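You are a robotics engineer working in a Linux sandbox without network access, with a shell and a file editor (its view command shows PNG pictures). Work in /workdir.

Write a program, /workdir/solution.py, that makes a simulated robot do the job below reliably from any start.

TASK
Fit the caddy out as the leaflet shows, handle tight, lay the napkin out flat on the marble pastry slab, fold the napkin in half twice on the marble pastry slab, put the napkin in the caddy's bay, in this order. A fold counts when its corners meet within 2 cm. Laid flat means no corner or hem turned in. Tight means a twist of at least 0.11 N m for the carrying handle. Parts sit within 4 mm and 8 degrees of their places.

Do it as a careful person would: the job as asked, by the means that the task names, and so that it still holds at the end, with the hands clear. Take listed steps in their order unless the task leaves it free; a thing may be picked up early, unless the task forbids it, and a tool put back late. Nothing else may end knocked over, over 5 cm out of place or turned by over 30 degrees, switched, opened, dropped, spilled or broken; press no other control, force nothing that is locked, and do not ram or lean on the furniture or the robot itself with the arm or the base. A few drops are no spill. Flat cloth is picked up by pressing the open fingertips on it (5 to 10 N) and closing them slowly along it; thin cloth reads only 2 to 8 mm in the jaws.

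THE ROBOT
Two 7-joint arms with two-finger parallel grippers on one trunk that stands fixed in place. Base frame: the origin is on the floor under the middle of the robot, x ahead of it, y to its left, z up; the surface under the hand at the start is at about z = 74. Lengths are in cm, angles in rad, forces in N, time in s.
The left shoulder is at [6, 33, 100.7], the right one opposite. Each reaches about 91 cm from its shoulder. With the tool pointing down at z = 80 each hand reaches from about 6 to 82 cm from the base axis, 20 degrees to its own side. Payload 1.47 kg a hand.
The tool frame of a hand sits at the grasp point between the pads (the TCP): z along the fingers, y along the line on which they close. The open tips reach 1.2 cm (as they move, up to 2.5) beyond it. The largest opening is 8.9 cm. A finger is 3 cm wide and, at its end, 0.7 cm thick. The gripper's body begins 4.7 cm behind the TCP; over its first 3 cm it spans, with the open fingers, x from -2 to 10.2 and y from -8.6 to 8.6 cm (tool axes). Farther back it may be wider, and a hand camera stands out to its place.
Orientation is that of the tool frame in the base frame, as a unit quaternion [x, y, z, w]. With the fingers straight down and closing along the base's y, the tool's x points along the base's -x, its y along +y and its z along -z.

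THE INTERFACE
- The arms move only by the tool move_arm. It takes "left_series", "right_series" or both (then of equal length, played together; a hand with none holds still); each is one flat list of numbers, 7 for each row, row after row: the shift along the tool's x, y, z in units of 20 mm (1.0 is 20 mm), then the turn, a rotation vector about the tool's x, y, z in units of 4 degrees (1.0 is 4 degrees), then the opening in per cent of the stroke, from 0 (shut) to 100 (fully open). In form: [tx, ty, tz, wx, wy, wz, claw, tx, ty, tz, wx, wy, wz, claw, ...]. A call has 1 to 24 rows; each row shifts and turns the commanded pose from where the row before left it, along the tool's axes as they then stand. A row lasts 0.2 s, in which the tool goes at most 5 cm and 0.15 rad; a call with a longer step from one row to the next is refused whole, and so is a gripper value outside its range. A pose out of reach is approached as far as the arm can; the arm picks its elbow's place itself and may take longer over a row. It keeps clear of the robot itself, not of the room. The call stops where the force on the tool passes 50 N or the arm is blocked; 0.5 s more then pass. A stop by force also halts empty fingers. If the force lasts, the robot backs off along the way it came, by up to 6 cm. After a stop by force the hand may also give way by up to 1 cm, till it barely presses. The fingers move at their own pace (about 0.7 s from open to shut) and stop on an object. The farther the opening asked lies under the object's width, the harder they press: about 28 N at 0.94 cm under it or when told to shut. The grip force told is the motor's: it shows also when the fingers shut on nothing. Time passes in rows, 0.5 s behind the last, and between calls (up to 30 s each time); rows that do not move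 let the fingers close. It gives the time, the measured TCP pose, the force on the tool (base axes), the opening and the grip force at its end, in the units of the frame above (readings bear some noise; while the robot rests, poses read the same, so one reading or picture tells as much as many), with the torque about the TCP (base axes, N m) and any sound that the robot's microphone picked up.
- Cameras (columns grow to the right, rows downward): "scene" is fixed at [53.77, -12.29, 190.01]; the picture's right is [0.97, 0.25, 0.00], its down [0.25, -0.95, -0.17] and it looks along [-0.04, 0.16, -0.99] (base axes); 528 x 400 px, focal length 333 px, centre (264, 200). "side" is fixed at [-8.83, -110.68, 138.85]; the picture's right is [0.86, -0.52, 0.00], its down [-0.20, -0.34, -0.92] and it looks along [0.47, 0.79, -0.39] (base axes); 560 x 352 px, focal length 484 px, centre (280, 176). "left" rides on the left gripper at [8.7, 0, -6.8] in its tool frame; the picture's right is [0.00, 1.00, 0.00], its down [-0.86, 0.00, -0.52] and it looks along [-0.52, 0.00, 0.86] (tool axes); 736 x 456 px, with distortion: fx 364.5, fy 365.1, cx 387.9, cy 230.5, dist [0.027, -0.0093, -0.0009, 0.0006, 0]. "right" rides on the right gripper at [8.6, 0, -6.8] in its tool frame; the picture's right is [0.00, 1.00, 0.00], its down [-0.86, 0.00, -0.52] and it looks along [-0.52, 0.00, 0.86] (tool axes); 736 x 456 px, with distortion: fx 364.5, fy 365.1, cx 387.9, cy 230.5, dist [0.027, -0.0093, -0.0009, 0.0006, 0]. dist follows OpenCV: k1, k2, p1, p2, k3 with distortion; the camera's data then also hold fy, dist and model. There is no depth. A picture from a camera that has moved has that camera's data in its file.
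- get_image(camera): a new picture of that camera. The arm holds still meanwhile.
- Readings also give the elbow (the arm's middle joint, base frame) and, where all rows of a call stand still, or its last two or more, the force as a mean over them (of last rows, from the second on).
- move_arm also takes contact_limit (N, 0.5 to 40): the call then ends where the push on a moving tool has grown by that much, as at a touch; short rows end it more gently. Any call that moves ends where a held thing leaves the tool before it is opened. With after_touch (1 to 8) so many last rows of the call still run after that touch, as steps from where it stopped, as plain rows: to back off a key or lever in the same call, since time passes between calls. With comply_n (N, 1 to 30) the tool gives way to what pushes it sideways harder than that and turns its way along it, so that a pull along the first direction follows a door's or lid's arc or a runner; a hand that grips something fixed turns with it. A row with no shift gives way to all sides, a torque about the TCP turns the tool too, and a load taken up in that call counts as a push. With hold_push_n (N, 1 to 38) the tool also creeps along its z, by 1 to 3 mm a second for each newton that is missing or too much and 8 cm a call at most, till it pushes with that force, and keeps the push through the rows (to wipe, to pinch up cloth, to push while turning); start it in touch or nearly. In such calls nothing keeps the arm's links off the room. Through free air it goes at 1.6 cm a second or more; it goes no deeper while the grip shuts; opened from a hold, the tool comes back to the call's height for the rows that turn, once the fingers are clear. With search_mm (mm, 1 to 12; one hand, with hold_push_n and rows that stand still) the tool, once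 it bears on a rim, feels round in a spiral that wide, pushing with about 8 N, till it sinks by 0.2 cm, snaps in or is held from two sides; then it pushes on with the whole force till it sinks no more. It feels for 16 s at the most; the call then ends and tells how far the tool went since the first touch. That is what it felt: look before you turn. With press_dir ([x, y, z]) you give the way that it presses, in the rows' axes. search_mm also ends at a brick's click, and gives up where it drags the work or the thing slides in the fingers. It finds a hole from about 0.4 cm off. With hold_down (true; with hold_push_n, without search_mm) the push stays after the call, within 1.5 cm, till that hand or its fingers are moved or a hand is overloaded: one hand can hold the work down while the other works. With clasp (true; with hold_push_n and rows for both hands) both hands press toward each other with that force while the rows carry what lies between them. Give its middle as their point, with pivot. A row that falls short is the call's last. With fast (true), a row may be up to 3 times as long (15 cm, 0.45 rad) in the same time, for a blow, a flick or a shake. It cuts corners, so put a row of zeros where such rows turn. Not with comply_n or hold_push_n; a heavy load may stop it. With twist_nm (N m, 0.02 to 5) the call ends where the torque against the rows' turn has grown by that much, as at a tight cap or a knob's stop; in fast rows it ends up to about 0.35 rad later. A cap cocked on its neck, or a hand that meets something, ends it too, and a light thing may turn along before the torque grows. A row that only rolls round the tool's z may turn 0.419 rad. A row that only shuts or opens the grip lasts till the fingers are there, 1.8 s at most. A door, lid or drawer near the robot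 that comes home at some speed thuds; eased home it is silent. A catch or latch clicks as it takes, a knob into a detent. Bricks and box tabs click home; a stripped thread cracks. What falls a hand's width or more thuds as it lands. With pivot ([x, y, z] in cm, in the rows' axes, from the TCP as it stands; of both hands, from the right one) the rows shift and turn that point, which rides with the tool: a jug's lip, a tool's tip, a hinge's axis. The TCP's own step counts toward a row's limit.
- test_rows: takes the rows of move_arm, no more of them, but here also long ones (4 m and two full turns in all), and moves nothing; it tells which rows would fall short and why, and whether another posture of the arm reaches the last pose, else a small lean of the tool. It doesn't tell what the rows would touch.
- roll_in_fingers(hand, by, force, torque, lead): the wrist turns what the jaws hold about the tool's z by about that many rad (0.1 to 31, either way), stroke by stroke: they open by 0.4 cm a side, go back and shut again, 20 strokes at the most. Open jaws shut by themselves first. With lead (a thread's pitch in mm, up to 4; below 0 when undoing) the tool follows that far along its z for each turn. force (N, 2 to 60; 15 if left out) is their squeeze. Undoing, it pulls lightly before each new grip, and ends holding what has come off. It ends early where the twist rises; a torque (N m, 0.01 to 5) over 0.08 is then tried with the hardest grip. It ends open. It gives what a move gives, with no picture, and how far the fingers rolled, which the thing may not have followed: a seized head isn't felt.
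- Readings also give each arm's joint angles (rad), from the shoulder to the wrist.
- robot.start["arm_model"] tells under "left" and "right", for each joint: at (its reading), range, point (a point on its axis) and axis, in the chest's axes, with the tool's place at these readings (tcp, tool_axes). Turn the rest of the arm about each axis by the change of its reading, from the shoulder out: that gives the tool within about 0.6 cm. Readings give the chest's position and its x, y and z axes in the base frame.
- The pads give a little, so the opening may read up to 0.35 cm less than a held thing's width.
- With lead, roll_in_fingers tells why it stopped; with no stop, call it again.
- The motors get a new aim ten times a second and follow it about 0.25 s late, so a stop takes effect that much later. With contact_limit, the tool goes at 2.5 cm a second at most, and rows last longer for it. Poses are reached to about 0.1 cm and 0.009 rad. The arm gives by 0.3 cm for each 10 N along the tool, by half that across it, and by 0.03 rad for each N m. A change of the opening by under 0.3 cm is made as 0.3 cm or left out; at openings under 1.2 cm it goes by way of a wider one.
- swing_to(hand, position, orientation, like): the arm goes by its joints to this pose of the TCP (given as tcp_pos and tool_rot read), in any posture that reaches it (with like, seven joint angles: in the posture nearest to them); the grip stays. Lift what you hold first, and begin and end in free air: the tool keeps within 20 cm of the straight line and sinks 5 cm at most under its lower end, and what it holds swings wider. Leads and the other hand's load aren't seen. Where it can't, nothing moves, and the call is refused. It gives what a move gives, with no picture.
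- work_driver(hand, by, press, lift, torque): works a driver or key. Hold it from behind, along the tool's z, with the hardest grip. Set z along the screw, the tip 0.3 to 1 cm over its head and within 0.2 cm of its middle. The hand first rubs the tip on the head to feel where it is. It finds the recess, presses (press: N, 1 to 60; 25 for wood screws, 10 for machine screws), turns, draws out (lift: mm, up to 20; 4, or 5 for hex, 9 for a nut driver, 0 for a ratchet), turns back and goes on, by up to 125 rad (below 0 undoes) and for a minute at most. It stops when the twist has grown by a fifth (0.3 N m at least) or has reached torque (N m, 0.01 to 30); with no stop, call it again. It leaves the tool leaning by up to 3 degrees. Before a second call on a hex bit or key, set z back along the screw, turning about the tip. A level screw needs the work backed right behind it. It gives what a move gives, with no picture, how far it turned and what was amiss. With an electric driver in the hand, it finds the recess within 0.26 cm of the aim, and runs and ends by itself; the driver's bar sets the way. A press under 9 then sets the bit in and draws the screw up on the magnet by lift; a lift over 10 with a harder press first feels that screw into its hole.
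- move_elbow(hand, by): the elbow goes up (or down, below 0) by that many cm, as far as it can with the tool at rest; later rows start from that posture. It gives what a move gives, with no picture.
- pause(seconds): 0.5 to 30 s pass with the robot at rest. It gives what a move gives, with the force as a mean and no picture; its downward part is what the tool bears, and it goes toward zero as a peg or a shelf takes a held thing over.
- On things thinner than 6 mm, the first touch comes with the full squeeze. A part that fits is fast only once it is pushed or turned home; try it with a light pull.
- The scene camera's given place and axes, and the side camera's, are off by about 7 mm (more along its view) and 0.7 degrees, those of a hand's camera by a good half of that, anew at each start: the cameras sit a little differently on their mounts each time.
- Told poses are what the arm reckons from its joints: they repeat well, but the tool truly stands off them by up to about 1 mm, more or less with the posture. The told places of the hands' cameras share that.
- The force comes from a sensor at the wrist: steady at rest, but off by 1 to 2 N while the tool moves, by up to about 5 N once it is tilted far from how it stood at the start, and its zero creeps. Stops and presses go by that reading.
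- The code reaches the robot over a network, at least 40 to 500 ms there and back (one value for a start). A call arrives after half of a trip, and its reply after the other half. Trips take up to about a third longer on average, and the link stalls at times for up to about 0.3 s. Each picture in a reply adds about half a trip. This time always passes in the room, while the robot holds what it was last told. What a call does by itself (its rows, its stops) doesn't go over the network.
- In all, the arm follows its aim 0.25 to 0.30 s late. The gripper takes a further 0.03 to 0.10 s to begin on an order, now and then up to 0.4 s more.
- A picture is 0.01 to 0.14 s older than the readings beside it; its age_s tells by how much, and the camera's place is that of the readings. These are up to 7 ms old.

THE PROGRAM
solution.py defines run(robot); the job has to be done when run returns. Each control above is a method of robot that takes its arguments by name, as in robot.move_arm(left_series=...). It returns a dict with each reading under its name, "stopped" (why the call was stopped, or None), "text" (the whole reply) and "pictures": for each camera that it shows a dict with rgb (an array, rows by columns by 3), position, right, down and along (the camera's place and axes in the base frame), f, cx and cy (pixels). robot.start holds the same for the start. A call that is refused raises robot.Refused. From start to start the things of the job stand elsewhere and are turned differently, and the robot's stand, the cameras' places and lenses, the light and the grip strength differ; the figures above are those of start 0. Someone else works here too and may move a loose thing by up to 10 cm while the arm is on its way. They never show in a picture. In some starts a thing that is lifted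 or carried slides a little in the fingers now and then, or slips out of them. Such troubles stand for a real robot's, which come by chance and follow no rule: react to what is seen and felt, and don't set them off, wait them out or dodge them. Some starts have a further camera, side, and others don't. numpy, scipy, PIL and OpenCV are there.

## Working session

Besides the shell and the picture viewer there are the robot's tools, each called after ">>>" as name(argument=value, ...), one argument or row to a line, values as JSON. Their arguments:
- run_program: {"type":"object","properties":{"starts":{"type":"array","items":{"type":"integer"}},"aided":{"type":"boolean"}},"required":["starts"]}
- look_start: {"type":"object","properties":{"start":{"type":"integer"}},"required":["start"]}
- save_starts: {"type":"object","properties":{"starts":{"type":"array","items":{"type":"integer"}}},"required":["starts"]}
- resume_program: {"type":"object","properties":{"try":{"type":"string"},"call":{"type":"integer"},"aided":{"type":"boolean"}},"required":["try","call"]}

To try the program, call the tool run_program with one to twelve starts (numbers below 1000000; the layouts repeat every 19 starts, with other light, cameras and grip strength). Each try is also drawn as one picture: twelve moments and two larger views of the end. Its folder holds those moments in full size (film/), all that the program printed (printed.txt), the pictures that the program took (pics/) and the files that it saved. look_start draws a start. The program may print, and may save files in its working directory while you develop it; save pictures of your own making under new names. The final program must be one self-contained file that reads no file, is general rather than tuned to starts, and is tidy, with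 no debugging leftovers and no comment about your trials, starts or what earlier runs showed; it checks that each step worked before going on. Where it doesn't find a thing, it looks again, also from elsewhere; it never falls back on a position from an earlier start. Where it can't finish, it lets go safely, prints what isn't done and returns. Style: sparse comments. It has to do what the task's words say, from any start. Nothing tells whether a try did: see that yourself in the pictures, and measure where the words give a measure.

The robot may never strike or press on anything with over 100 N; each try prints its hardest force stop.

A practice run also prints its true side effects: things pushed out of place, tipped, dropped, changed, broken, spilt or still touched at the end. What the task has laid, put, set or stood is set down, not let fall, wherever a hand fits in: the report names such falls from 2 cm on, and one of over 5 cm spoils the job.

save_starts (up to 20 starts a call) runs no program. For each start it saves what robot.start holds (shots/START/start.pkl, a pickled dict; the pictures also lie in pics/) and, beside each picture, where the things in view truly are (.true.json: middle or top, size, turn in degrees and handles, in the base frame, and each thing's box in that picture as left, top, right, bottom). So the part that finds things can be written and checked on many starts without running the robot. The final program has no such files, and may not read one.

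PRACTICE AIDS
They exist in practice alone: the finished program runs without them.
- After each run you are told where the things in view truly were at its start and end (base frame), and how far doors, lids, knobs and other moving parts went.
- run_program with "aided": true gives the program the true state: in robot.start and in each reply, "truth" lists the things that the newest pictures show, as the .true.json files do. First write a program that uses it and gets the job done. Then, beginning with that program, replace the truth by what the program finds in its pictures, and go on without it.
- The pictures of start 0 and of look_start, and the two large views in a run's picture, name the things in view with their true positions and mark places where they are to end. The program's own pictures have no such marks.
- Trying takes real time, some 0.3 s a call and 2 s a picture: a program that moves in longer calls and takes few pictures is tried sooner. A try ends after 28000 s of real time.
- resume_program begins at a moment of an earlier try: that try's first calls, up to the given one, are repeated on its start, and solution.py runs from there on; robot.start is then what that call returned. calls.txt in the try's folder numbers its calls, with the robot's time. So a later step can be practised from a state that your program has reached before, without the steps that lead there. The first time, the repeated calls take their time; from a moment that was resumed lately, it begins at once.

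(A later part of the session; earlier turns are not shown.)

```bash
cd /workdir && for s in 60 63 65 67 69 75; do echo == $s; grep -E "GAP|RELEASED|LOOK.*local" runs/062_start$s/log.txt | sed -e 's/area.*//' -e 's/doubt.*seen/seen/' | cut -c1-260; done
```

```text
== 60
[231/527] RELEASED 16 half 1 3.4 [[0.0, -16.4, 0.1], [0.3, 16.7, 0.1], [-0.8, -16.6, 0.1], [-0.4, 16.3, 0.8]]
[252/582] LOOK 17 open 0.51 top 75.1 gaps [0.0, 0.7, 32.7, 32.7, 33.2, 33.2] z [0.1, 0.5, 0.1, 0.1] local [[-0.0, -16.7], [-0.2, -16.2], [0.1, 16.5], [0.1, 16.5]] 
[252/582] GAP 17 1 0.67 0.52 m 0.8700000047683716 seen [[-0.3, -0.3], [0.1, 0.0], [0.1, -0.4]] q [[-0.2, 0.0, 0.5], [0.1, -0.5, 0.1]]
[252/583] GAP 17 1 0.0 0.29 m 0.9200000166893005 seen [[0.1, -0.1], [0.2, 0.1], [-0.1, 0.1]] q [[0.0, -0.1, 0.1], [0.0, -0.1, 0.1]]
[275/636] LOOK 19 open 0.48 top 74.9 gaps [0.1, 1.3, 32.9, 32.9, 33.1, 33.1] z [-1.4, -0.1, 0.1, 0.1] local [[-0.6, -16.4], [-0.7, -16.6], [0.6, 16.5], [0.7, 16.5]] 
[298/719] RELEASED 20 fold -1 1.46 [[0.6, 8.1, 0.1], [1.4, 8.2, 0.8], [0.8, 8.1, 0.1], [1.1, 8.3, 0.2]]
[302/725] LOOK 21 open 0.25 top 75.7 gaps [0.2, 0.4, 0.5, 0.7, 0.9, 1.1] z [0.8, 0.2, 0.1, 0.1] local [[-0.4, -0.0], [-0.1, -0.1], [0.2, 0.1], [0.4, 0.1]] 
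[302/725] GAP 21 2 1.07 0.73 m 0.9200000166893005 seen [[-0.2, -0.0], [0.2, 0.3], [0.5, 0.2], [0.6, 0.1]] q [[-0.2, -0.1, 0.8], [0.1, -0.2, 0.2], [0.4, -0.0, 0.1], [0.6, -0.0, 0.1]]
[324/799] LOOK 22 open 0.25 top 74.9 gaps [0.1, 0.4, 0.5, 0.7, 0.9, 1.0] z [0.9, 0.2, 0.1, 0.1] local [[-0.3, -0.0], [-0.1, -0.1], [0.2, 0.1], [0.3, 0.1]] 
[380/969] LOOK 25 open 0.26 top 77.3 gaps [0.4, 0.5, 0.5, 0.9, 1.0, 1.3] z [2.4, 1.9, 1.7, 1.6] local [[0.0, -0.5], [-0.1, -0.3], [-0.1, 0.2], [0.1, 0.5]] 
[380/970] GAP 25 2 1.28 0.13 m 0.9700000286102295 seen [[0.2, 0.2], [0.3, 0.3]] q [[0.0, 0.3, 2.4], [-0.1, 0.5, 1.9], [-0.1, 1.0, 1.7], [0.1, 1.3, 1.6]]
== 63
[303/752] RELEASED 17 half 1 3.4 [[-0.4, -15.5, 0.9], [0.4, 17.2, 0.1], [-0.1, -14.5, 2.2], [-0.1, 16.8, 1.0]]
[326/802] LOOK 18 open 0.5 top 75.9 gaps [0.1, 1.7, 32.2, 32.2, 33.0, 33.0] z [0.2, 1.9, 0.6, 0.1] local [[-0.1, -16.3], [-0.2, 15.8], [0.4, 16.7], [-0.2, -16.3]] 
[326/802] GAP 18 1 0.14 0.68 m 0.8600000143051147 seen [[0.2, 0.2], [0.5, 0.4], [0.4, -0.2]] q [[0.4, -0.4, 0.2], [0.3, -0.4, 0.1]]
[326/802] GAP 18 1 1.66 1.19 m 0.9300000071525574 seen [[-0.6, 0.5], [0.1, 0.4], [0.3, -0.3]] q [[0.1, 0.9, 1.9], [0.6, 0.0, 0.6]]
[352/854] LOOK 20 open 0.5 top 76.0 gaps [0.2, 1.7, 32.3, 32.4, 33.1, 33.2] z [-0.6, 2.0, 0.6, -0.8] local [[-0.5, -16.4], [0.2, 15.9], [0.8, 16.8], [-0.6, -16.3]] 
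[374/894] LOOK 22 open 0.49 top 76.0 gaps [0.2, 1.7, 32.1, 32.2, 32.9, 32.9] z [-1.1, 2.0, 0.6, -1.3] local [[-0.5, -16.2], [0.3, 15.7], [0.8, 16.6], [-0.6, -16.1]] 
[399/972] RELEASED 23 fold -1 1.78 [[0.4, 7.6, 0.2], [1.0, 7.7, 0.8], [-0.3, 8.7, 1.2], [1.4, 7.5, 0.5]]
[404/979] LOOK 24 open 0.26 top 76.3 gaps [0.5, 0.9, 1.0, 1.6, 1.7, 2.2] z [0.5, 1.2, 0.2, 0.8] local [[-0.8, 0.4], [0.9, -0.8], [0.2, 0.3], [-0.4, 0.2]] 
[404/979] GAP 24 2 2.2 1.2 m 0.9399999976158142 seen [[0.1, -0.2], [0.4, 0.6], [1.0, -0.5], [1.0, 0.3]] q [[1.3, -0.5, 1.2], [0.0, 0.5, 0.8], [-0.4, 0.7, 0.5], [0.6, 0.6, 0.2]]
[428/1046] LOOK 25 open 0.26 top 76.0 gaps [0.5, 0.8, 1.0, 1.6, 1.6, 2.1] z [0.5, 1.2, 0.2, 0.8] local [[-0.7, 0.4], [0.9, -0.8], [0.2, 0.2], [-0.3, 0.2]] 
[487/1208] LOOK 28 open 0.26 top 77.6 gaps [0.3, 0.6, 0.7, 0.7, 0.8, 0.8] z [1.7, 1.7, 1.9, 1.7] local [[-0.3, -0.2], [-0.1, 0.4], [-0.1, -0.4], [0.5, 0.1]] 
[487/1208] GAP 28 2 0.83 0.37 m 0.8999999761581421 seen [[-0.0, 0.2], [0.3, 0.3]] q [[0.2, 0.3, 1.9], [0.1, 0.1, 1.7], [0.3, -0.5, 1.7], [0.8, -0.1, 1.7]]
== 65
[206/505] RELEASED 16 half 1 3.4 [[-0.6, -16.4, 0.8], [-0.2, 16.4, 0.3], [-1.0, -16.2, 0.8], [-1.3, 17.1, 0.2]]
[225/554] LOOK 17 open 0.52 top 74.8 gaps [0.5, 0.6, 32.6, 33.0, 33.2, 33.6] z [0.1, 0.1, 0.3, 0.2] local [[-0.2, -16.9], [-0.0, -16.3], [0.3, 16.8], [-0.0, 16.4]] 
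[225/554] GAP 17 1 0.63 0.82 m 0.949999988079071 seen [[-0.2, -0.3], [0.4, 0.3], [0.1, 0.4]] q [[0.2, 0.1, 0.1], [0.0, -0.5, 0.1]]
[225/554] GAP 17 1 0.51 0.6 m 0.949999988079071 seen [[0.5, -0.0], [0.2, 0.3], [-0.1, -0.2]] q [[0.4, -0.2, 0.3], [0.1, 0.2, 0.2]]
[247/614] LOOK 19 open 0.52 top 74.8 gaps [0.5, 0.5, 32.5, 32.9, 32.9, 33.3] z [-1.2, -1.0, 0.3, 0.2] local [[-0.3, -16.7], [-0.1, -16.3], [0.3, 16.7], [0.0, 16.3]] 
[268/695] RELEASED 20 fold -1 1.53 [[0.6, 7.8, 0.1], [1.1, 7.9, 0.5], [0.3, 8.1, 0.1], [1.7, 7.9, 0.5]]
[272/702] LOOK 21 open 0.26 top 75.6 gaps [0.4, 0.6, 0.6, 0.9, 1.2, 1.5] z [0.5, 0.5, 0.1, 0.1] local [[-0.8, 0.0], [-0.2, 0.0], [0.3, 0.1], [0.6, -0.2]] 
[272/702] GAP 21 2 1.47 0.6 m 0.9200000166893005 seen [[0.3, 0.1], [0.1, 0.2], [0.6, -0.1], [0.7, 0.3]] q [[0.1, 0.2, 0.5], [-0.5, 0.2, 0.5], [0.6, 0.3, 0.1], [0.9, -0.0, 0.1]]
[293/768] LOOK 22 open 0.26 top 75.2 gaps [0.4, 0.6, 0.7, 0.9, 1.2, 1.5] z [0.5, 0.5, 0.1, 0.1] local [[-0.8, -0.0], [-0.2, -0.0], [0.3, 0.2], [0.6, -0.1]] 
[345/923] LOOK 25 open 0.26 top 77.3 gaps [0.1, 0.5, 0.6, 1.2, 1.3, 1.6] z [1.7, 1.7, 2.0, 1.9] local [[-0.6, 0.0], [0.9, 0.4], [-0.2, -0.2], [-0.1, -0.2]] 
[345/923] GAP 25 2 1.55 0.31 m 0.9399999976158142 seen [[0.3, 0.1], [0.1, 0.3]] q [[0.4, 0.4, 2.0], [0.5, 0.4, 1.9], [0.0, 0.2, 1.7], [1.6, -0.1, 1.7]]
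== 67
[348/747] RELEASED 20 half 1 3.4 [[-0.7, -17.1, 1.0], [0.2, 15.7, 0.3], [-0.8, -16.5, 2.1], [-1.7, 15.9, 1.7]]
[376/803] LOOK 21 open 0.5 top 75.9 gaps [1.4, 2.4, 32.2, 32.5, 33.1, 33.3] z [0.3, 1.9, 1.4, 0.9] local [[-0.8, -16.3], [1.1, -16.5], [-0.7, 16.0], [0.4, 16.8]] 
[376/803] GAP 21 1 1.45 0.53 m 0.9300000071525574 seen [[-0.2, 0.6], [-0.0, 0.7], [-0.0, 0.1]] q [[-0.3, 0.8, 1.4], [0.8, 0.0, 0.9]]
[376/803] GAP 21 1 2.43 0.94 m 0.9100000262260437 seen [[-0.4, -0.4], [0.3, 0.2], [-0.3, -0.1]] q [[1.3, -0.3, 1.9], [-0.5, -0.0, 0.3]]
[397/847] LOOK 23 open 0.51 top 75.8 gaps [1.4, 2.8, 32.6, 32.7, 33.4, 33.5] z [-0.5, 1.7, 1.3, 0.9] local [[-0.6, -16.4], [1.1, -16.6], [-0.8, 16.1], [0.3, 16.9]] 
[419/921] RELEASED 24 fold -1 1.48 [[1.1, 7.7, 0.7], [1.4, 8.2, 1.0], [0.4, 8.5, 0.7], [1.2, 6.0, 0.1]]
[423/926] LOOK 25 open 0.27 top 76.8 gaps [0.7, 1.0, 1.0, 1.8, 2.4, 2.7] z [1.0, 0.1, 0.7, 0.7] local [[-0.3, -0.6], [-0.2, 1.6], [0.6, -0.9], [-0.0, -0.1]] 
[423/926] GAP 25 2 2.66 1.07 m 0.949999988079071 seen [[0.2, -0.3], [0.2, 0.3], [1.1, -0.3], [1.1, -0.1]] q [[0.0, -0.1, 1.0], [0.3, 0.4, 0.7], [0.9, -0.4, 0.7], [0.1, 2.1, 0.1]]
[444/980] LOOK 26 open 0.27 top 76.8 gaps [0.7, 1.0, 1.0, 1.8, 2.4, 2.7] z [1.0, 0.1, 0.7, 0.6] local [[-0.3, -0.6], [-0.3, 1.6], [0.6, -0.9], [-0.0, -0.1]] 
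[491/1131] LOOK 29 open 0.26 top 77.6 gaps [0.2, 0.4, 0.5, 0.8, 0.9, 1.2] z [2.3, 2.1, 2.2, 2.1] local [[-0.0, -0.2], [-0.6, 0.5], [0.1, -0.1], [0.5, -0.2]] 
[491/1131] GAP 29 2 1.24 0.3 m 0.9599999785423279 seen [[0.3, 0.1], [0.2, 0.3]] q [[0.1, -0.0, 2.3], [0.2, 0.0, 2.2], [0.6, -0.1, 2.1], [-0.5, 0.6, 2.1]]
== 69
[305/733] RELEASED 18 half 1 3.4 [[0.2, -16.2, 0.5], [-0.1, 16.4, 0.1], [-0.4, -15.5, 0.5], [-1.2, 17.0, 0.6]]
[325/785] LOOK 19 open 0.51 top 75.0 gaps [0.3, 0.5, 32.6, 32.9, 32.9, 33.2] z [0.1, 0.7, 0.4, 0.1] local [[0.1, -16.6], [-0.2, 16.3], [0.0, 16.6], [0.1, -16.3]] 
[325/785] GAP 19 1 0.3 2.44 m 0.9300000071525574 seen [[-0.0, -0.1], [0.5, 0.2], [0.2, 0.8]] q [[0.1, -0.1, 0.1], [0.1, -0.4, 0.1]]
[325/785] GAP 19 1 0.47 1.95 m 0.9599999785423279 seen [[-0.5, 0.2], [-0.0, 0.1], [-0.2, 0.2]] q [[-0.5, 0.5, 0.7], [-0.3, 0.2, 0.4]]
[352/851] LOOK 20 open 0.52 top 74.8 gaps [0.6, 0.6, 32.8, 33.1, 33.4, 33.7] z [0.1, 0.8, 0.3, 0.1] local [[-0.0, -16.9], [-0.0, 16.5], [-0.0, 16.8], [0.1, -16.3]] 
[352/851] GAP 20 1 0.61 2.76 m 0.9599999785423279 seen [[-0.2, -0.4], [0.2, 0.1], [0.1, 0.9]] q [[-0.2, -0.0, 0.1], [-0.3, -0.6, 0.1]]
[352/851] GAP 20 1 0.58 2.11 m 0.949999988079071 seen [[-0.6, 0.2], [0.0, 0.1], [-0.2, 0.3]] q [[-0.6, 0.3, 0.8], [-0.6, 0.0, 0.3]]
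[672/1593] RELEASED 29 half 1 3.4 [[0.0, -17.2, 0.1], [-0.5, 16.1, 0.5], [-1.1, -16.6, 0.4], [-0.9, 16.4, 0.5]]
[691/1637] LOOK 30 open 0.53 top 75.2 gaps [0.6, 0.7, 33.2, 33.2, 33.5, 33.5] z [0.3, 0.3, 0.1, 0.4] local [[-0.1, -16.7], [0.5, -16.7], [-0.5, 16.8], [0.1, 16.5]] 
[691/1637] GAP 30 1 0.73 0.69 m 0.949999988079071 seen [[-0.0, 0.1], [0.0, -0.1], [-0.2, -0.3]] q [[0.4, -0.1, 0.4], [-0.2, -0.4, 0.1]]
[691/1637] GAP 30 1 0.6 1.12 m 0.9700000286102295 seen [[-0.1, -0.0], [0.4, 0.3], [-0.5, 0.2]] q [[-0.1, 0.1, 0.3], [0.5, 0.1, 0.3]]
[711/1688] LOOK 32 open 0.51 top 74.7 gaps [0.6, 0.9, 33.0, 33.0, 33.0, 33.1] z [0.3, 0.4, -1.4, -1.0] local [[0.2, -16.5], [0.8, -16.5], [-0.9, 16.5], [-0.1, 16.5]] 
[732/1765] RELEASED 33 fold -1 1.46 [[1.0, -8.2, 1.9], [0.6, -7.9, 0.2], [1.3, -7.5, 0.9], [0.7, -8.5, 0.3]]
[736/1772] LOOK 34 open 0.24 top 75.9 gaps [0.6, 1.1, 1.3, 1.3, 1.7, 1.8] z [0.3, 0.2, 1.9, 0.9] local [[0.2, 0.5], [0.3, -0.1], [-0.1, 0.2], [-0.4, -0.5]] 
[736/1772] GAP 34 2 1.77 0.99 m 0.9700000286102295 seen [[0.1, 0.1], [0.0, 0.1], [0.6, -0.0], [0.9, 0.4]] q [[0.4, 0.2, 1.9], [0.1, 0.9, 0.9], [0.7, -0.1, 0.3], [0.8, 0.5, 0.2]]
[756/1836] LOOK 35 open 0.26 top 75.9 gaps [0.6, 1.0, 1.3, 1.3, 1.7, 1.8] z [0.3, 0.2, 1.9, 0.8] local [[0.2, 0.5], [0.3, -0.1], [-0.1, 0.2], [-0.4, -0.5]] 
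[806/1997] LOOK 38 open 0.26 top 77.1 gaps [0.2, 0.6, 0.7, 0.9, 0.9, 1.1] z [2.3, 2.3, 1.7, 2.1] local [[-0.2, -0.3], [-0.1, 0.4], [0.5, -0.3], [-0.1, 0.3]] 
[806/1997] GAP 38 2 1.1 0.55 m 0.949999988079071 seen [[-0.0, -0.3], [0.3, 0.2]] q [[0.0, 0.1, 2.3], [0.2, 0.8, 2.3], [0.2, 0.7, 2.1], [0.7, 0.1, 1.7]]
== 75
[211/605] RELEASED 16 half 1 3.4 [[0.0, -16.4, 0.1], [0.3, 16.6, 0.1], [0.1, -15.4, 0.1], [-0.4, 16.2, 1.4]]
[230/650] LOOK 17 open 0.5 top 75.0 gaps [0.6, 0.6, 32.3, 32.6, 32.8, 33.1] z [0.7, 0.2, 0.1, 0.1] local [[0.0, -16.2], [-0.2, -16.5], [0.2, 16.6], [-0.1, 16.1]] 
[230/650] GAP 17 1 0.62 0.9 m 0.9300000071525574 seen [[-0.0, -0.0], [0.1, 0.5], [0.3, -0.4]] q [[0.0, -0.1, 0.7], [-0.1, -0.4, 0.2]]
[230/650] GAP 17 1 0.58 0.73 m 0.949999988079071 seen [[-0.4, -0.2], [0.2, 0.1], [0.0, -0.0]] q [[0.0, -0.2, 0.1], [-0.3, 0.3, 0.1]]
[250/692] LOOK 19 open 0.5 top 75.0 gaps [0.4, 0.6, 32.1, 32.3, 32.4, 32.6] z [0.7, 0.2, -1.4, -1.1] local [[0.3, -16.0], [0.2, -16.3], [-0.2, 16.3], [-0.3, 16.0]] 
[271/766] RELEASED 20 fold -1 1.43 [[0.6, -8.0, 1.3], [0.9, -8.3, 0.2], [0.2, -8.1, 1.2], [0.7, -8.2, 0.4]]
[275/771] LOOK 21 open 0.26 top 75.3 gaps [0.3, 0.4, 0.9, 0.9, 1.2, 1.2] z [0.4, 0.2, 1.3, 1.2] local [[-0.1, 0.1], [-0.3, 0.2], [-0.0, -0.1], [0.4, -0.1]] 
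[275/771] GAP 21 2 1.24 0.31 m 0.9399999976158142 seen [[0.1, 0.1], [-0.0, -0.0], [0.0, -0.2], [0.2, 0.1]] q [[0.2, 0.1, 1.3], [0.6, -0.0, 1.2], [0.1, -0.1, 0.4], [-0.1, -0.2, 0.2]]
[295/823] LOOK 22 open 0.24 top 75.3 gaps [0.4, 0.4, 0.8, 0.9, 1.2, 1.3] z [0.5, 0.2, 1.3, 1.2] local [[-0.1, 0.0], [-0.3, 0.2], [0.0, -0.1], [0.4, -0.1]] 
[343/959] LOOK 25 open 0.26 top 77.3 gaps [0.3, 0.4, 0.9, 1.1, 1.2, 1.4] z [2.1, 2.2, 1.7, 1.7] local [[-0.4, 0.0], [-0.6, 0.3], [0.6, -0.3], [0.4, -0.1]] 
[343/959] GAP 25 2 1.43 0.58 m 0.9399999976158142 seen [[-0.0, -0.4], [0.2, 0.1]] q [[-0.1, 0.5, 2.2], [0.1, 0.2, 2.1], [0.9, 0.0, 1.7], [1.1, -0.2, 1.7]]
```

```bash
cd /workdir && cat c13.py | head -40; CROP=24 python3 c13.py 062 6 72:11,12,14,15,16,17,18,20,21,22,23,24 71:12,16,17,18,19,20 66:11,14,16,17,18,20
```

```text
# raw crops: c13.py RUN COLS start:k ...
from lv import *
ns=lib('core'); globals().update(ns)
run=sys.argv[1]; N=int(sys.argv[2]); ims=[];lab=[]; W=1800//N; H=float(os.environ.get('CROP',21))
for a in sys.argv[3:]:
    s,ks=a.split(':')
    for k in ks.split(','):
        v=load(glob.glob(f'runs/{run}_start{s}/view_{int(k):03d}_*.pkl')[0],ns); n=v.truth['napkin']; q=np.array(n['own_corners'])
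        g=Grid(n['centre'],H,2*H/W,74.2); im=np.ascontiguousarray(v.sample(v.rgb,g.points))
        im=top(im)
        for i,p in enumerate(q):
            c=g.cell(p); c=(int(im.shape[1]-1-c[1]),int(im.shape[0]-1-c[0])); cv2.circle(im,c,2,(0,0,255),-1); cv2.putText(im,'%d:%.1f'%(i,p[2]-74),(c[0]-18,c[1]-6),0,0.45,(255,0,0),1)
        ims.append(im[:W,:W]); lab.append(f"{s}#{k} {n['lies_open']} top{n['top_z']-74:.1f}")
mont(ims,N,'/tmp/a.png',lab)
```

View /tmp/a.png

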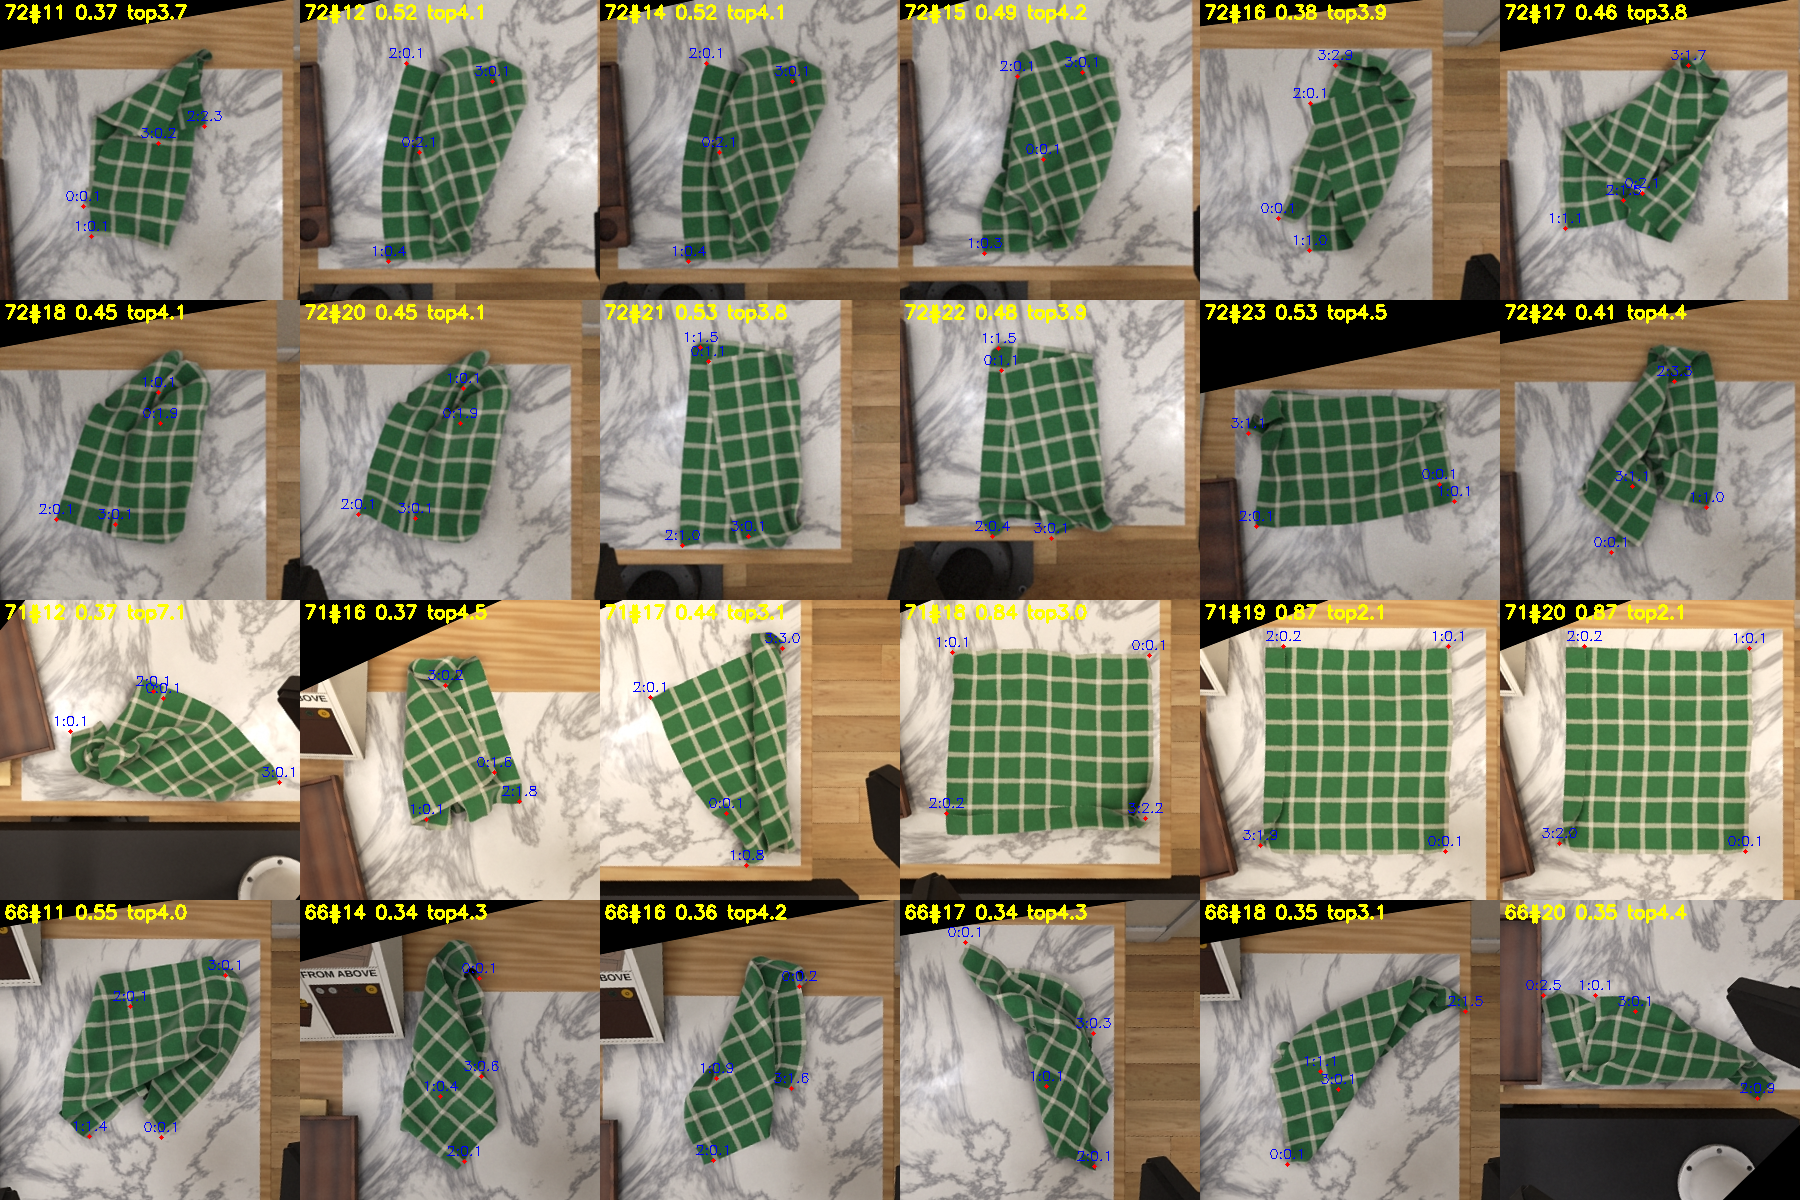

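```bash
cd /workdir && grep -vE "widths|STAGE" runs/062_start72/log.txt | sed -e 's/gaps.*area/area/' -e 's/edges.*cut/cut/' -e 's/tag.*q1/q1/' | cut -c1-400 | sed -n 3,60p; echo; grep -vE "widths|STAGE" runs/062_start70/log.txt | sed -e 's/gaps.*area/area/' -e 's/edges.*cut/cut/' -e 's/tag.*q1/q1/' | cut -c1-400 | grep -v "^  File\|^    " | tail -24
```

```text
[47/70] LOOK 10 open 0.27 top 81.0 area 0.27 size [21.26, 14.03] cut 0 hems []
[47/84] LAY tip [78.52, -23.67] 75 0.0 sense -1 ['right'] to [21.86, -8.57] -30 lean [0.12] [0.16] best [7, 'chord'] q1 [-0.3, 0.6] cpu 5.99 tests [1, 1, 1]
[83/176] LOOK 11 open 0.37 top 77.7 area 0.37 size [15.5, 29.02] cut 0 hems [[13, 1.0], [19, 1.0]]
[83/185] LAY part [58.93, -22.74] 169 8.69 sense 1 ['right', 'left'] to [-19.04, 5.4] -180 lean [0.36, 0.36] [0.36, 0.36] best [13, 'part'] q1 [-0.3, 0.7] cpu 5.87 tests [1]
[127/279] LOOK 12 open 0.52 top 78.1 area 0.53 size [17.71, 34.09] cut 0 hems [[20, 1.0], [14, 1.0], [23, 1.0], [6, 1.0]]
[127/302] LAY part [47.1, -16.05] 90 15.23 sense -1 ['left', 'right'] to [-10.28, 2.41] -165 lean [0.24, 0.24] [0.12, 0.12] best [15, 'part'] q1 [-0.5, 0.9] cpu 8.08 tests ['left row 11 (row 11:  the other arm; short by 3.4 ', 1, 'left row 11 (row 11:  the other arm; short by 8.2 ', 1, 1, 'left row 10, 11 (row 10:  the other arm; short by ']
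[144/314]   ! left hand out of reach, approached as far as the arm can: row 17 (row 17: the arm would meet the other arm; short by 4.1 cm and 0.0 rad) [-1.0, -0.6, 1.9, 2.0, 0.6, 0.8, 0.6] [0.8, 0.7, -0.6, 1.7, 0.4, 1.1, 0.1]
   HALTED ('a pose is out of reach',)
[144/314] HALT a pose is out of reach
[151/325] LOOK 13 open 0.52 top 78.1 area 0.53 size [17.73, 34.06] cut 0 hems [[21, 1.0], [14, 1.0], [23, 1.0], [6, 1.0]]
[151/341] LAY part [57.2, -17.06] 80 18.28 sense -1 ['left', 'right'] to [-19.98, -3.72] -180 lean [0.36, 0.02] [0.0, 0.0] best [14, 'part'] q1 [-0.6, 0.9] cpu 8.62 tests [1, 'left row 10, 11 (row 10:  the other arm; short by ', 'left row 12, 13 (row 12:  the other arm; short by ']
[168/357]   ! left hand out of reach, approached as far as the arm can: row 15 (row 15: the arm would meet the other arm; short by 3.2 cm and 0.0 rad) [-1.3, -0.6, 2.1, 1.9, 0.6, 0.6, 0.3] [0.7, 0.8, -0.6, 1.5, 0.5, 1.0, 0.2]
   HALTED ('a pose is out of reach',)
[168/357] HALT a pose is out of reach
[175/368] LOOK 14 open 0.52 top 78.1 area 0.53 size [17.63, 34.26] cut 0 hems [[21, 1.0], [14, 1.0], [23, 1.0], [6, 1.0]]
[175/403] LAY part [41.22, -19.19] -176 9.4 sense 1 ['right', 'left'] to [-19.04, 5.04] -180 lean [0.24, 0.02] [0.24, 0.0] best [17, 'part'] q1 [-0.7, 1.0] cpu 8.21 tests ['left row 10, 11, 12 (row 10:  the other arm; short', 'left row 13 (row 13:  the other arm; short by 10.2', 'left row 10, 11, 12 (row 10:  the other arm; short', 'left row 13 (row 13:  the other arm; short by 9.9 ', 'left row 11
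[222/511] LOOK 15 open 0.49 top 78.2 area 0.49 size [16.44, 33.83] cut 0 hems [[15, 1.0], [10, 1.0]]
[222/517] LAY tip [67.38, -22.1] 53 0.0 sense -1 ['right'] to [17.33, -16.21] -45 lean [0.01] [0.1] best [6, 'tip'] q1 [-0.6, 1.0] cpu 3.32 tests [1, 1, 1]
[261/661] LOOK 16 open 0.38 top 77.9 area 0.39 size [14.32, 29.95] cut 0 hems [[6, 1.0], [7, 1.0], [18, 1.0], [3, 1.0], [20, 1.0]]
[261/700] LAY tip [78.64, -35.12] 35 0.0 sense 1 ['right'] to [21.86, -8.57] -30 lean [0.12] [0.16] best [14, 'part'] q1 [-0.6, 0.9] cpu 4.66 tests ['left row 8, 9 (row 8:  the other arm; short by 5.9', 'left row 8, 9 (row 8:  the other arm; short by 5.9', 'left row 8, 9 (row 8:  the other arm; short by 5.9', 'left row 8, 9, 10, 11 (row 8:  the other arm; shor', 'left row 8, 9, 10, 11 (row 8:  the
[300/816] LOOK 17 open 0.46 top 77.8 area 0.47 size [21.86, 27.12] cut 0 hems [[16, 0.5], [10, 0.5]]
[300/825] LAY tip [70.98, -14.07] 50 0.0 sense 1 ['right'] to [21.86, -8.57] -30 lean [0.01] [0.16] best [12, 'chord'] q1 [-0.6, 0.9] cpu 4.36 tests [1, 1, 1, 1, 1]
[338/941] LOOK 18 open 0.45 top 78.1 area 0.46 size [18.72, 28.95] cut 0 hems [[18, 1.0], [20, 1.0]]
[338/947] LAY part [67.48, -19.27] 72 15.4 sense -1 ['left', 'right'] to [-10.26, 2.32] -165 lean [0.36, 0.03] [0.1, 0.12] best [16, 'part'] q1 [-0.6, 0.9] cpu 4.72 tests [1]
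[351/961]   ! left hand out of reach, approached as far as the arm can: row 17 (row 17: the arm would meet the other arm; short by 0.8 cm and 0.0 rad) [0.3, 0.8, 0.7, 1.4, -0.8, 0.9, 0.9] [0.4, 1.2, -0.5, 0.8, 0.5, 1.3, 0.3]
   HALTED ('a pose is out of reach',)
[351/961] HALT a pose is out of reach
[360/975] LOOK 19 open 0.45 top 78.1 area 0.46 size [18.78, 28.38] cut 0 hems [[19, 1.0], [14, 1.0], [20, 1.0]]
[360/980] LAY tip [61.24, -16.83] 119 0.0 sense -1 ['right'] to [17.33, -16.21] -45 lean [0.0] [0.1] best [9, 'tip'] q1 [-0.4, 0.8] cpu 2.78 tests [1, 1, 1, 1]
[387/1040] LOOK 20 open 0.45 top 78.1 area 0.45 size [18.34, 28.99] cut 0 hems [[14, 0.5], [18, 1.0], [13, 1.0], [26, 0.5]]
[387/1045] LAY part [58.94, -23.91] 168 9.82 sense 1 ['right', 'left'] to [-19.96, -7.95] -180 lean [0.36, 0.36] [0.36, 0.36] best [19, 'part'] q1 [-0.4, 0.8] cpu 2.69 tests [1, 1]
[431/1169] LOOK 21 open 0.53 top 77.8 area 0.54 size [18.56, 31.87] cut 0 hems [[11, 1.0], [32, 1.0]]
[431/1248] LAY chord [40.13, -30.08] -176 12.76 sense 1 ['right', 'left'] to [-20.2, 1.44] -180 lean [0.24, 0.24] [0.0, 0.0] best [28, 'hem'] q1 [-0.2, 0.8] cpu 4.27 tests ['left row 11, 12, 13, 14, 19, 20, 21, 22, 23, 24 (r', 'left row 11, 12, 13, 19, 20, 21, 22, 23, 24 (row 1', 'left row 11, 12 (row 11:  the other arm; short by ', 'left row 11, 12, 13, 14, 16 (row 11:  the other ar', 'left row 1
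[465/1383] TAUT True 12.76 12.88 [[0.4, -2.6, 0.2], [0.0, 2.3, 0.2]] [0.21, 0.32]
   HALTED ('a pose is out of reach',)
   HALTED ('a pose is out of reach',)
[472/1425] HALT a pose is out of reach
   HALTED ('a pose is out of reach',)
[484/1449] LOOK 22 open 0.48 top 77.9 area 0.49 size [18.5, 28.5] cut 0 hems [[28, 0.5], [28, 0.0], [12, 0.5]]
[484/1454] LAY part [49.51, -29.78] -84 23.73 sense -1 ['right', 'left'] to [15.99, 2.99] 0 lean [0.02, 0.36] [0.0, 0.42] best [20, 'part'] q1 [-0.0, 1.2] cpu 3.06 tests [1]
[529/1591] LOOK 23 open 0.53 top 78.5 area 0.55 size [19.96, 30.45] cut 0 hems [[14, 0.5], [24, 0.5], [26, 0.5], [25, 0.5], [16, 1.5], [22, 1.0]]
[529/1596] LAY tip [63.95, -8.6] 133 0.0 sense -1 ['right'] to [27.07, -3.18] -15 lean [0.12] [0.42] best [9, 'tip'] q1 [-2.6, 1.2] cpu 3.35 tests [1]
[562/1695] LOOK 24 open 0.41 top 78.4 area 0.42 size [15.66, 30.34] cut 0 hems []
[562/1697] LAY tip [66.68, -30.19] -143 0.0 sense 1 ['right'] to [17.33, -16.21] -45 lean [0.0] [0.1] best [14, 'chord'] q1 [-2.6, 1.8] cpu 0.98 tests [1]
[594/1792] LOOK 25 open 0.5 top 77.8 area 0.51 size [16.7, 35.32] cut 0 hems [[15, 0.0], [19, 0.5], [3, 0.5]]
[594/1799] LAY tip [74.37, -39.87] -113 0.0 sense -1 ['right'] to [21.77, 16.73] 30 lean [0.0] [0.36] best [11, 'chord'] q1 [-2.6, 2.0] cpu 4.59 tests [1, 1]
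[636/1951] LOOK 27 open 0.35 top 78.5 area 0.34 size [31.12, 12.29] cut 0 hems []
[636/1955] LAY tip [55.66, -12.87] 179 0.0 sense -1 ['right'] to [17.33, -16.21] -45 lean [0.0] [0.1] best [11, 'tip'] q1 [-2.6, 0.7] cpu 0.91 tests [1, 1, 1]
[668/2078] LOOK 28 open 0.45 top 79.6 area 0.44 size [19.21, 26.41] cut 0 hems [[10, 0.5], [24, 0.5]]
Traceback (most recent call last):
  File "solution.py", line 2561, in run
    Napkin(rig, room, slab, fitter).do()
    ~~~~~~~~~~~~~~~~~~~~~~~~~~~~~~~~~~^^
  File "solution.py", line 2465, in do
    if self.advance(self.look()):
       ~~~~~~~~~~~~^^^^^^^^^^^^^
  File "solution.py", line 2594, in advance
    if t > CAP + 90 * len(self.spines): raise Failed('time cap')

[411/994] LAY hem [37.11, -26.53] -93 25.15 sense 1 ['right', 'left'] to [-3.49, -16.0] -90 lean [0.12, 0.03] [0.12, 0.12] best [29, 'part'] q1 [0.9, 0.5] cpu 0.14 tests [1]
[446/1097] LAY stroke [41.12, -30.96] -90 25.15 sense 1 ['right', 'left'] to [-3.5, -11.6] -90 lean [0.12, 0.12] [0.12, 0.12] best [0, 'stroke'] q1 [1.3, 0.1] cpu 0.06 tests [1]
[470/1142] LOOK 19 open 0.48 top 78.1 area 0.48 size [36.11, 15.92] cut 0 hems [[19, 0.0], [22, 0.0]]
[470/1151] LAY part [27.94, -30.58] -163 14.75 sense -1 ['right', 'left'] to [-10.43, 18.0] 90 lean [0.12, 0.12] [0.24, 0.1] best [11, 'part'] q1 [0.9, 0.3] cpu 3.83 tests [1, 1, 1, 1]
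[515/1295] LOOK 20 open 0.75 top 76.3 area 0.75 size [32.65, 25.96] cut 0 hems [[22, 0.0], [17, 1.0], [29, 1.0]]
[515/1301] LAY part [40.64, -11.82] -1 24.86 sense 1 ['left', 'right'] to [-5.38, 18.0] 90 lean [0.03, 0.03] [0.1, 0.16] best [18, 'part'] q1 [1.1, 0.4] cpu 0.94 tests [1]
[558/1432] LOOK 21 open 0.99 top 75.7 area 1.0 size [33.18, 32.96] cut 0 hems [[32, 1.0], [33, 1.5], [32, 1.0], [30, 0.5]]
[558/1433] LAY stroke [52.22, -1.96] 38 0.0 sense 1 ['left'] to [7.61, 17.4] 38 lean [0.24] [0.24] best [0, 'stroke'] q1 [2.3, 0.3] cpu 0.02 tests [1]
[584/1469] LOOK 22 open 0.99 top 76.5 area 1.01 size [33.07, 33.11] cut 0 hems [[33, 2.0], [33, 1.5], [32, 1.0], [33, 1.5]]
[584/1472] LAY half [28.2, -13.96] -179 28.65 sense 1 ['right', 'left'] to [-6.85, -0.0] -180 lean [0.12, 0.02] [0.0, 0.0] best [0, 'half'] q1 [0.9, 0.3] cpu 0.28 tests [1, 1, 1]
[601/1497]   ! stopped in row 4 (right hand): the force on the tool passed its limit at 50 N (the readings are from after the stop); the commanded pose is now the measured one
   HALTED ('stopped in row 4 (right hand): the force on the tool passed its limit at 50 N (the readings are from after the stop); the commanded pose is now the 
[601/1497] HALT stopped in row 4 (right hand): the force on the tool passed its limit at 50 N (the readings are from after the stop); the commanded pose is now the measured one
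[620/1530] LOOK 23 open 0.97 top 76.9 area 1.01 size [33.17, 33.01] cut 0 hems [[33, 1.5], [28, 0.5], [33, 1.0], [32, 1.5], [33, 1.0]]
[620/1536] LAY hem [26.91, -14.14] -179 28.6 sense -1 ['right', 'left'] to [-2.49, -12.0] -90 lean [0.24, 0.02] [0.0, 0.42] best [30, 'hem'] q1 [0.9, 0.6] cpu 0.46 tests [1]
[646/1596]   ! left hand out of reach, approached as far as the arm can: row 5 (row 5: joint 1 at its end (1 is at the shoulder); short by 3.5 cm and 0.035 rad) [3.1, -1.0, -1.6, 1.2, -1.1, 1.6, -2.0] [0.6, -0.6, 0.1, 2.5, 0.1, 1.2, 0.7]
   HALTED ('a pose is out of reach',)
[647/1601]   ! left hand out of reach, approached as far as the arm can: row 1 (row 1: joint 1 at its end (1 is at the shoulder); short by 3.4 cm and 0.017 rad) [3.1, -1.0, -1.6, 1.2, -1.1, 1.5, -2.0] [0.6, -0.6, 0.1, 2.6, 0.1, 1.2, 0.7]
   HALTED ('a pose is out of reach',)
[647/1601] HALT a pose is out of reach
[679/1680] LOOK 24 open 0.49 top 78.0 area 0.49 size [15.87, 34.39] cut 0 hems [[12, 1.0], [31, 1.0], [12, 1.0], [21, 1.0], [6, 1.0]]
Traceback (most recent call last):
<run_path>.Failed: time cap
```

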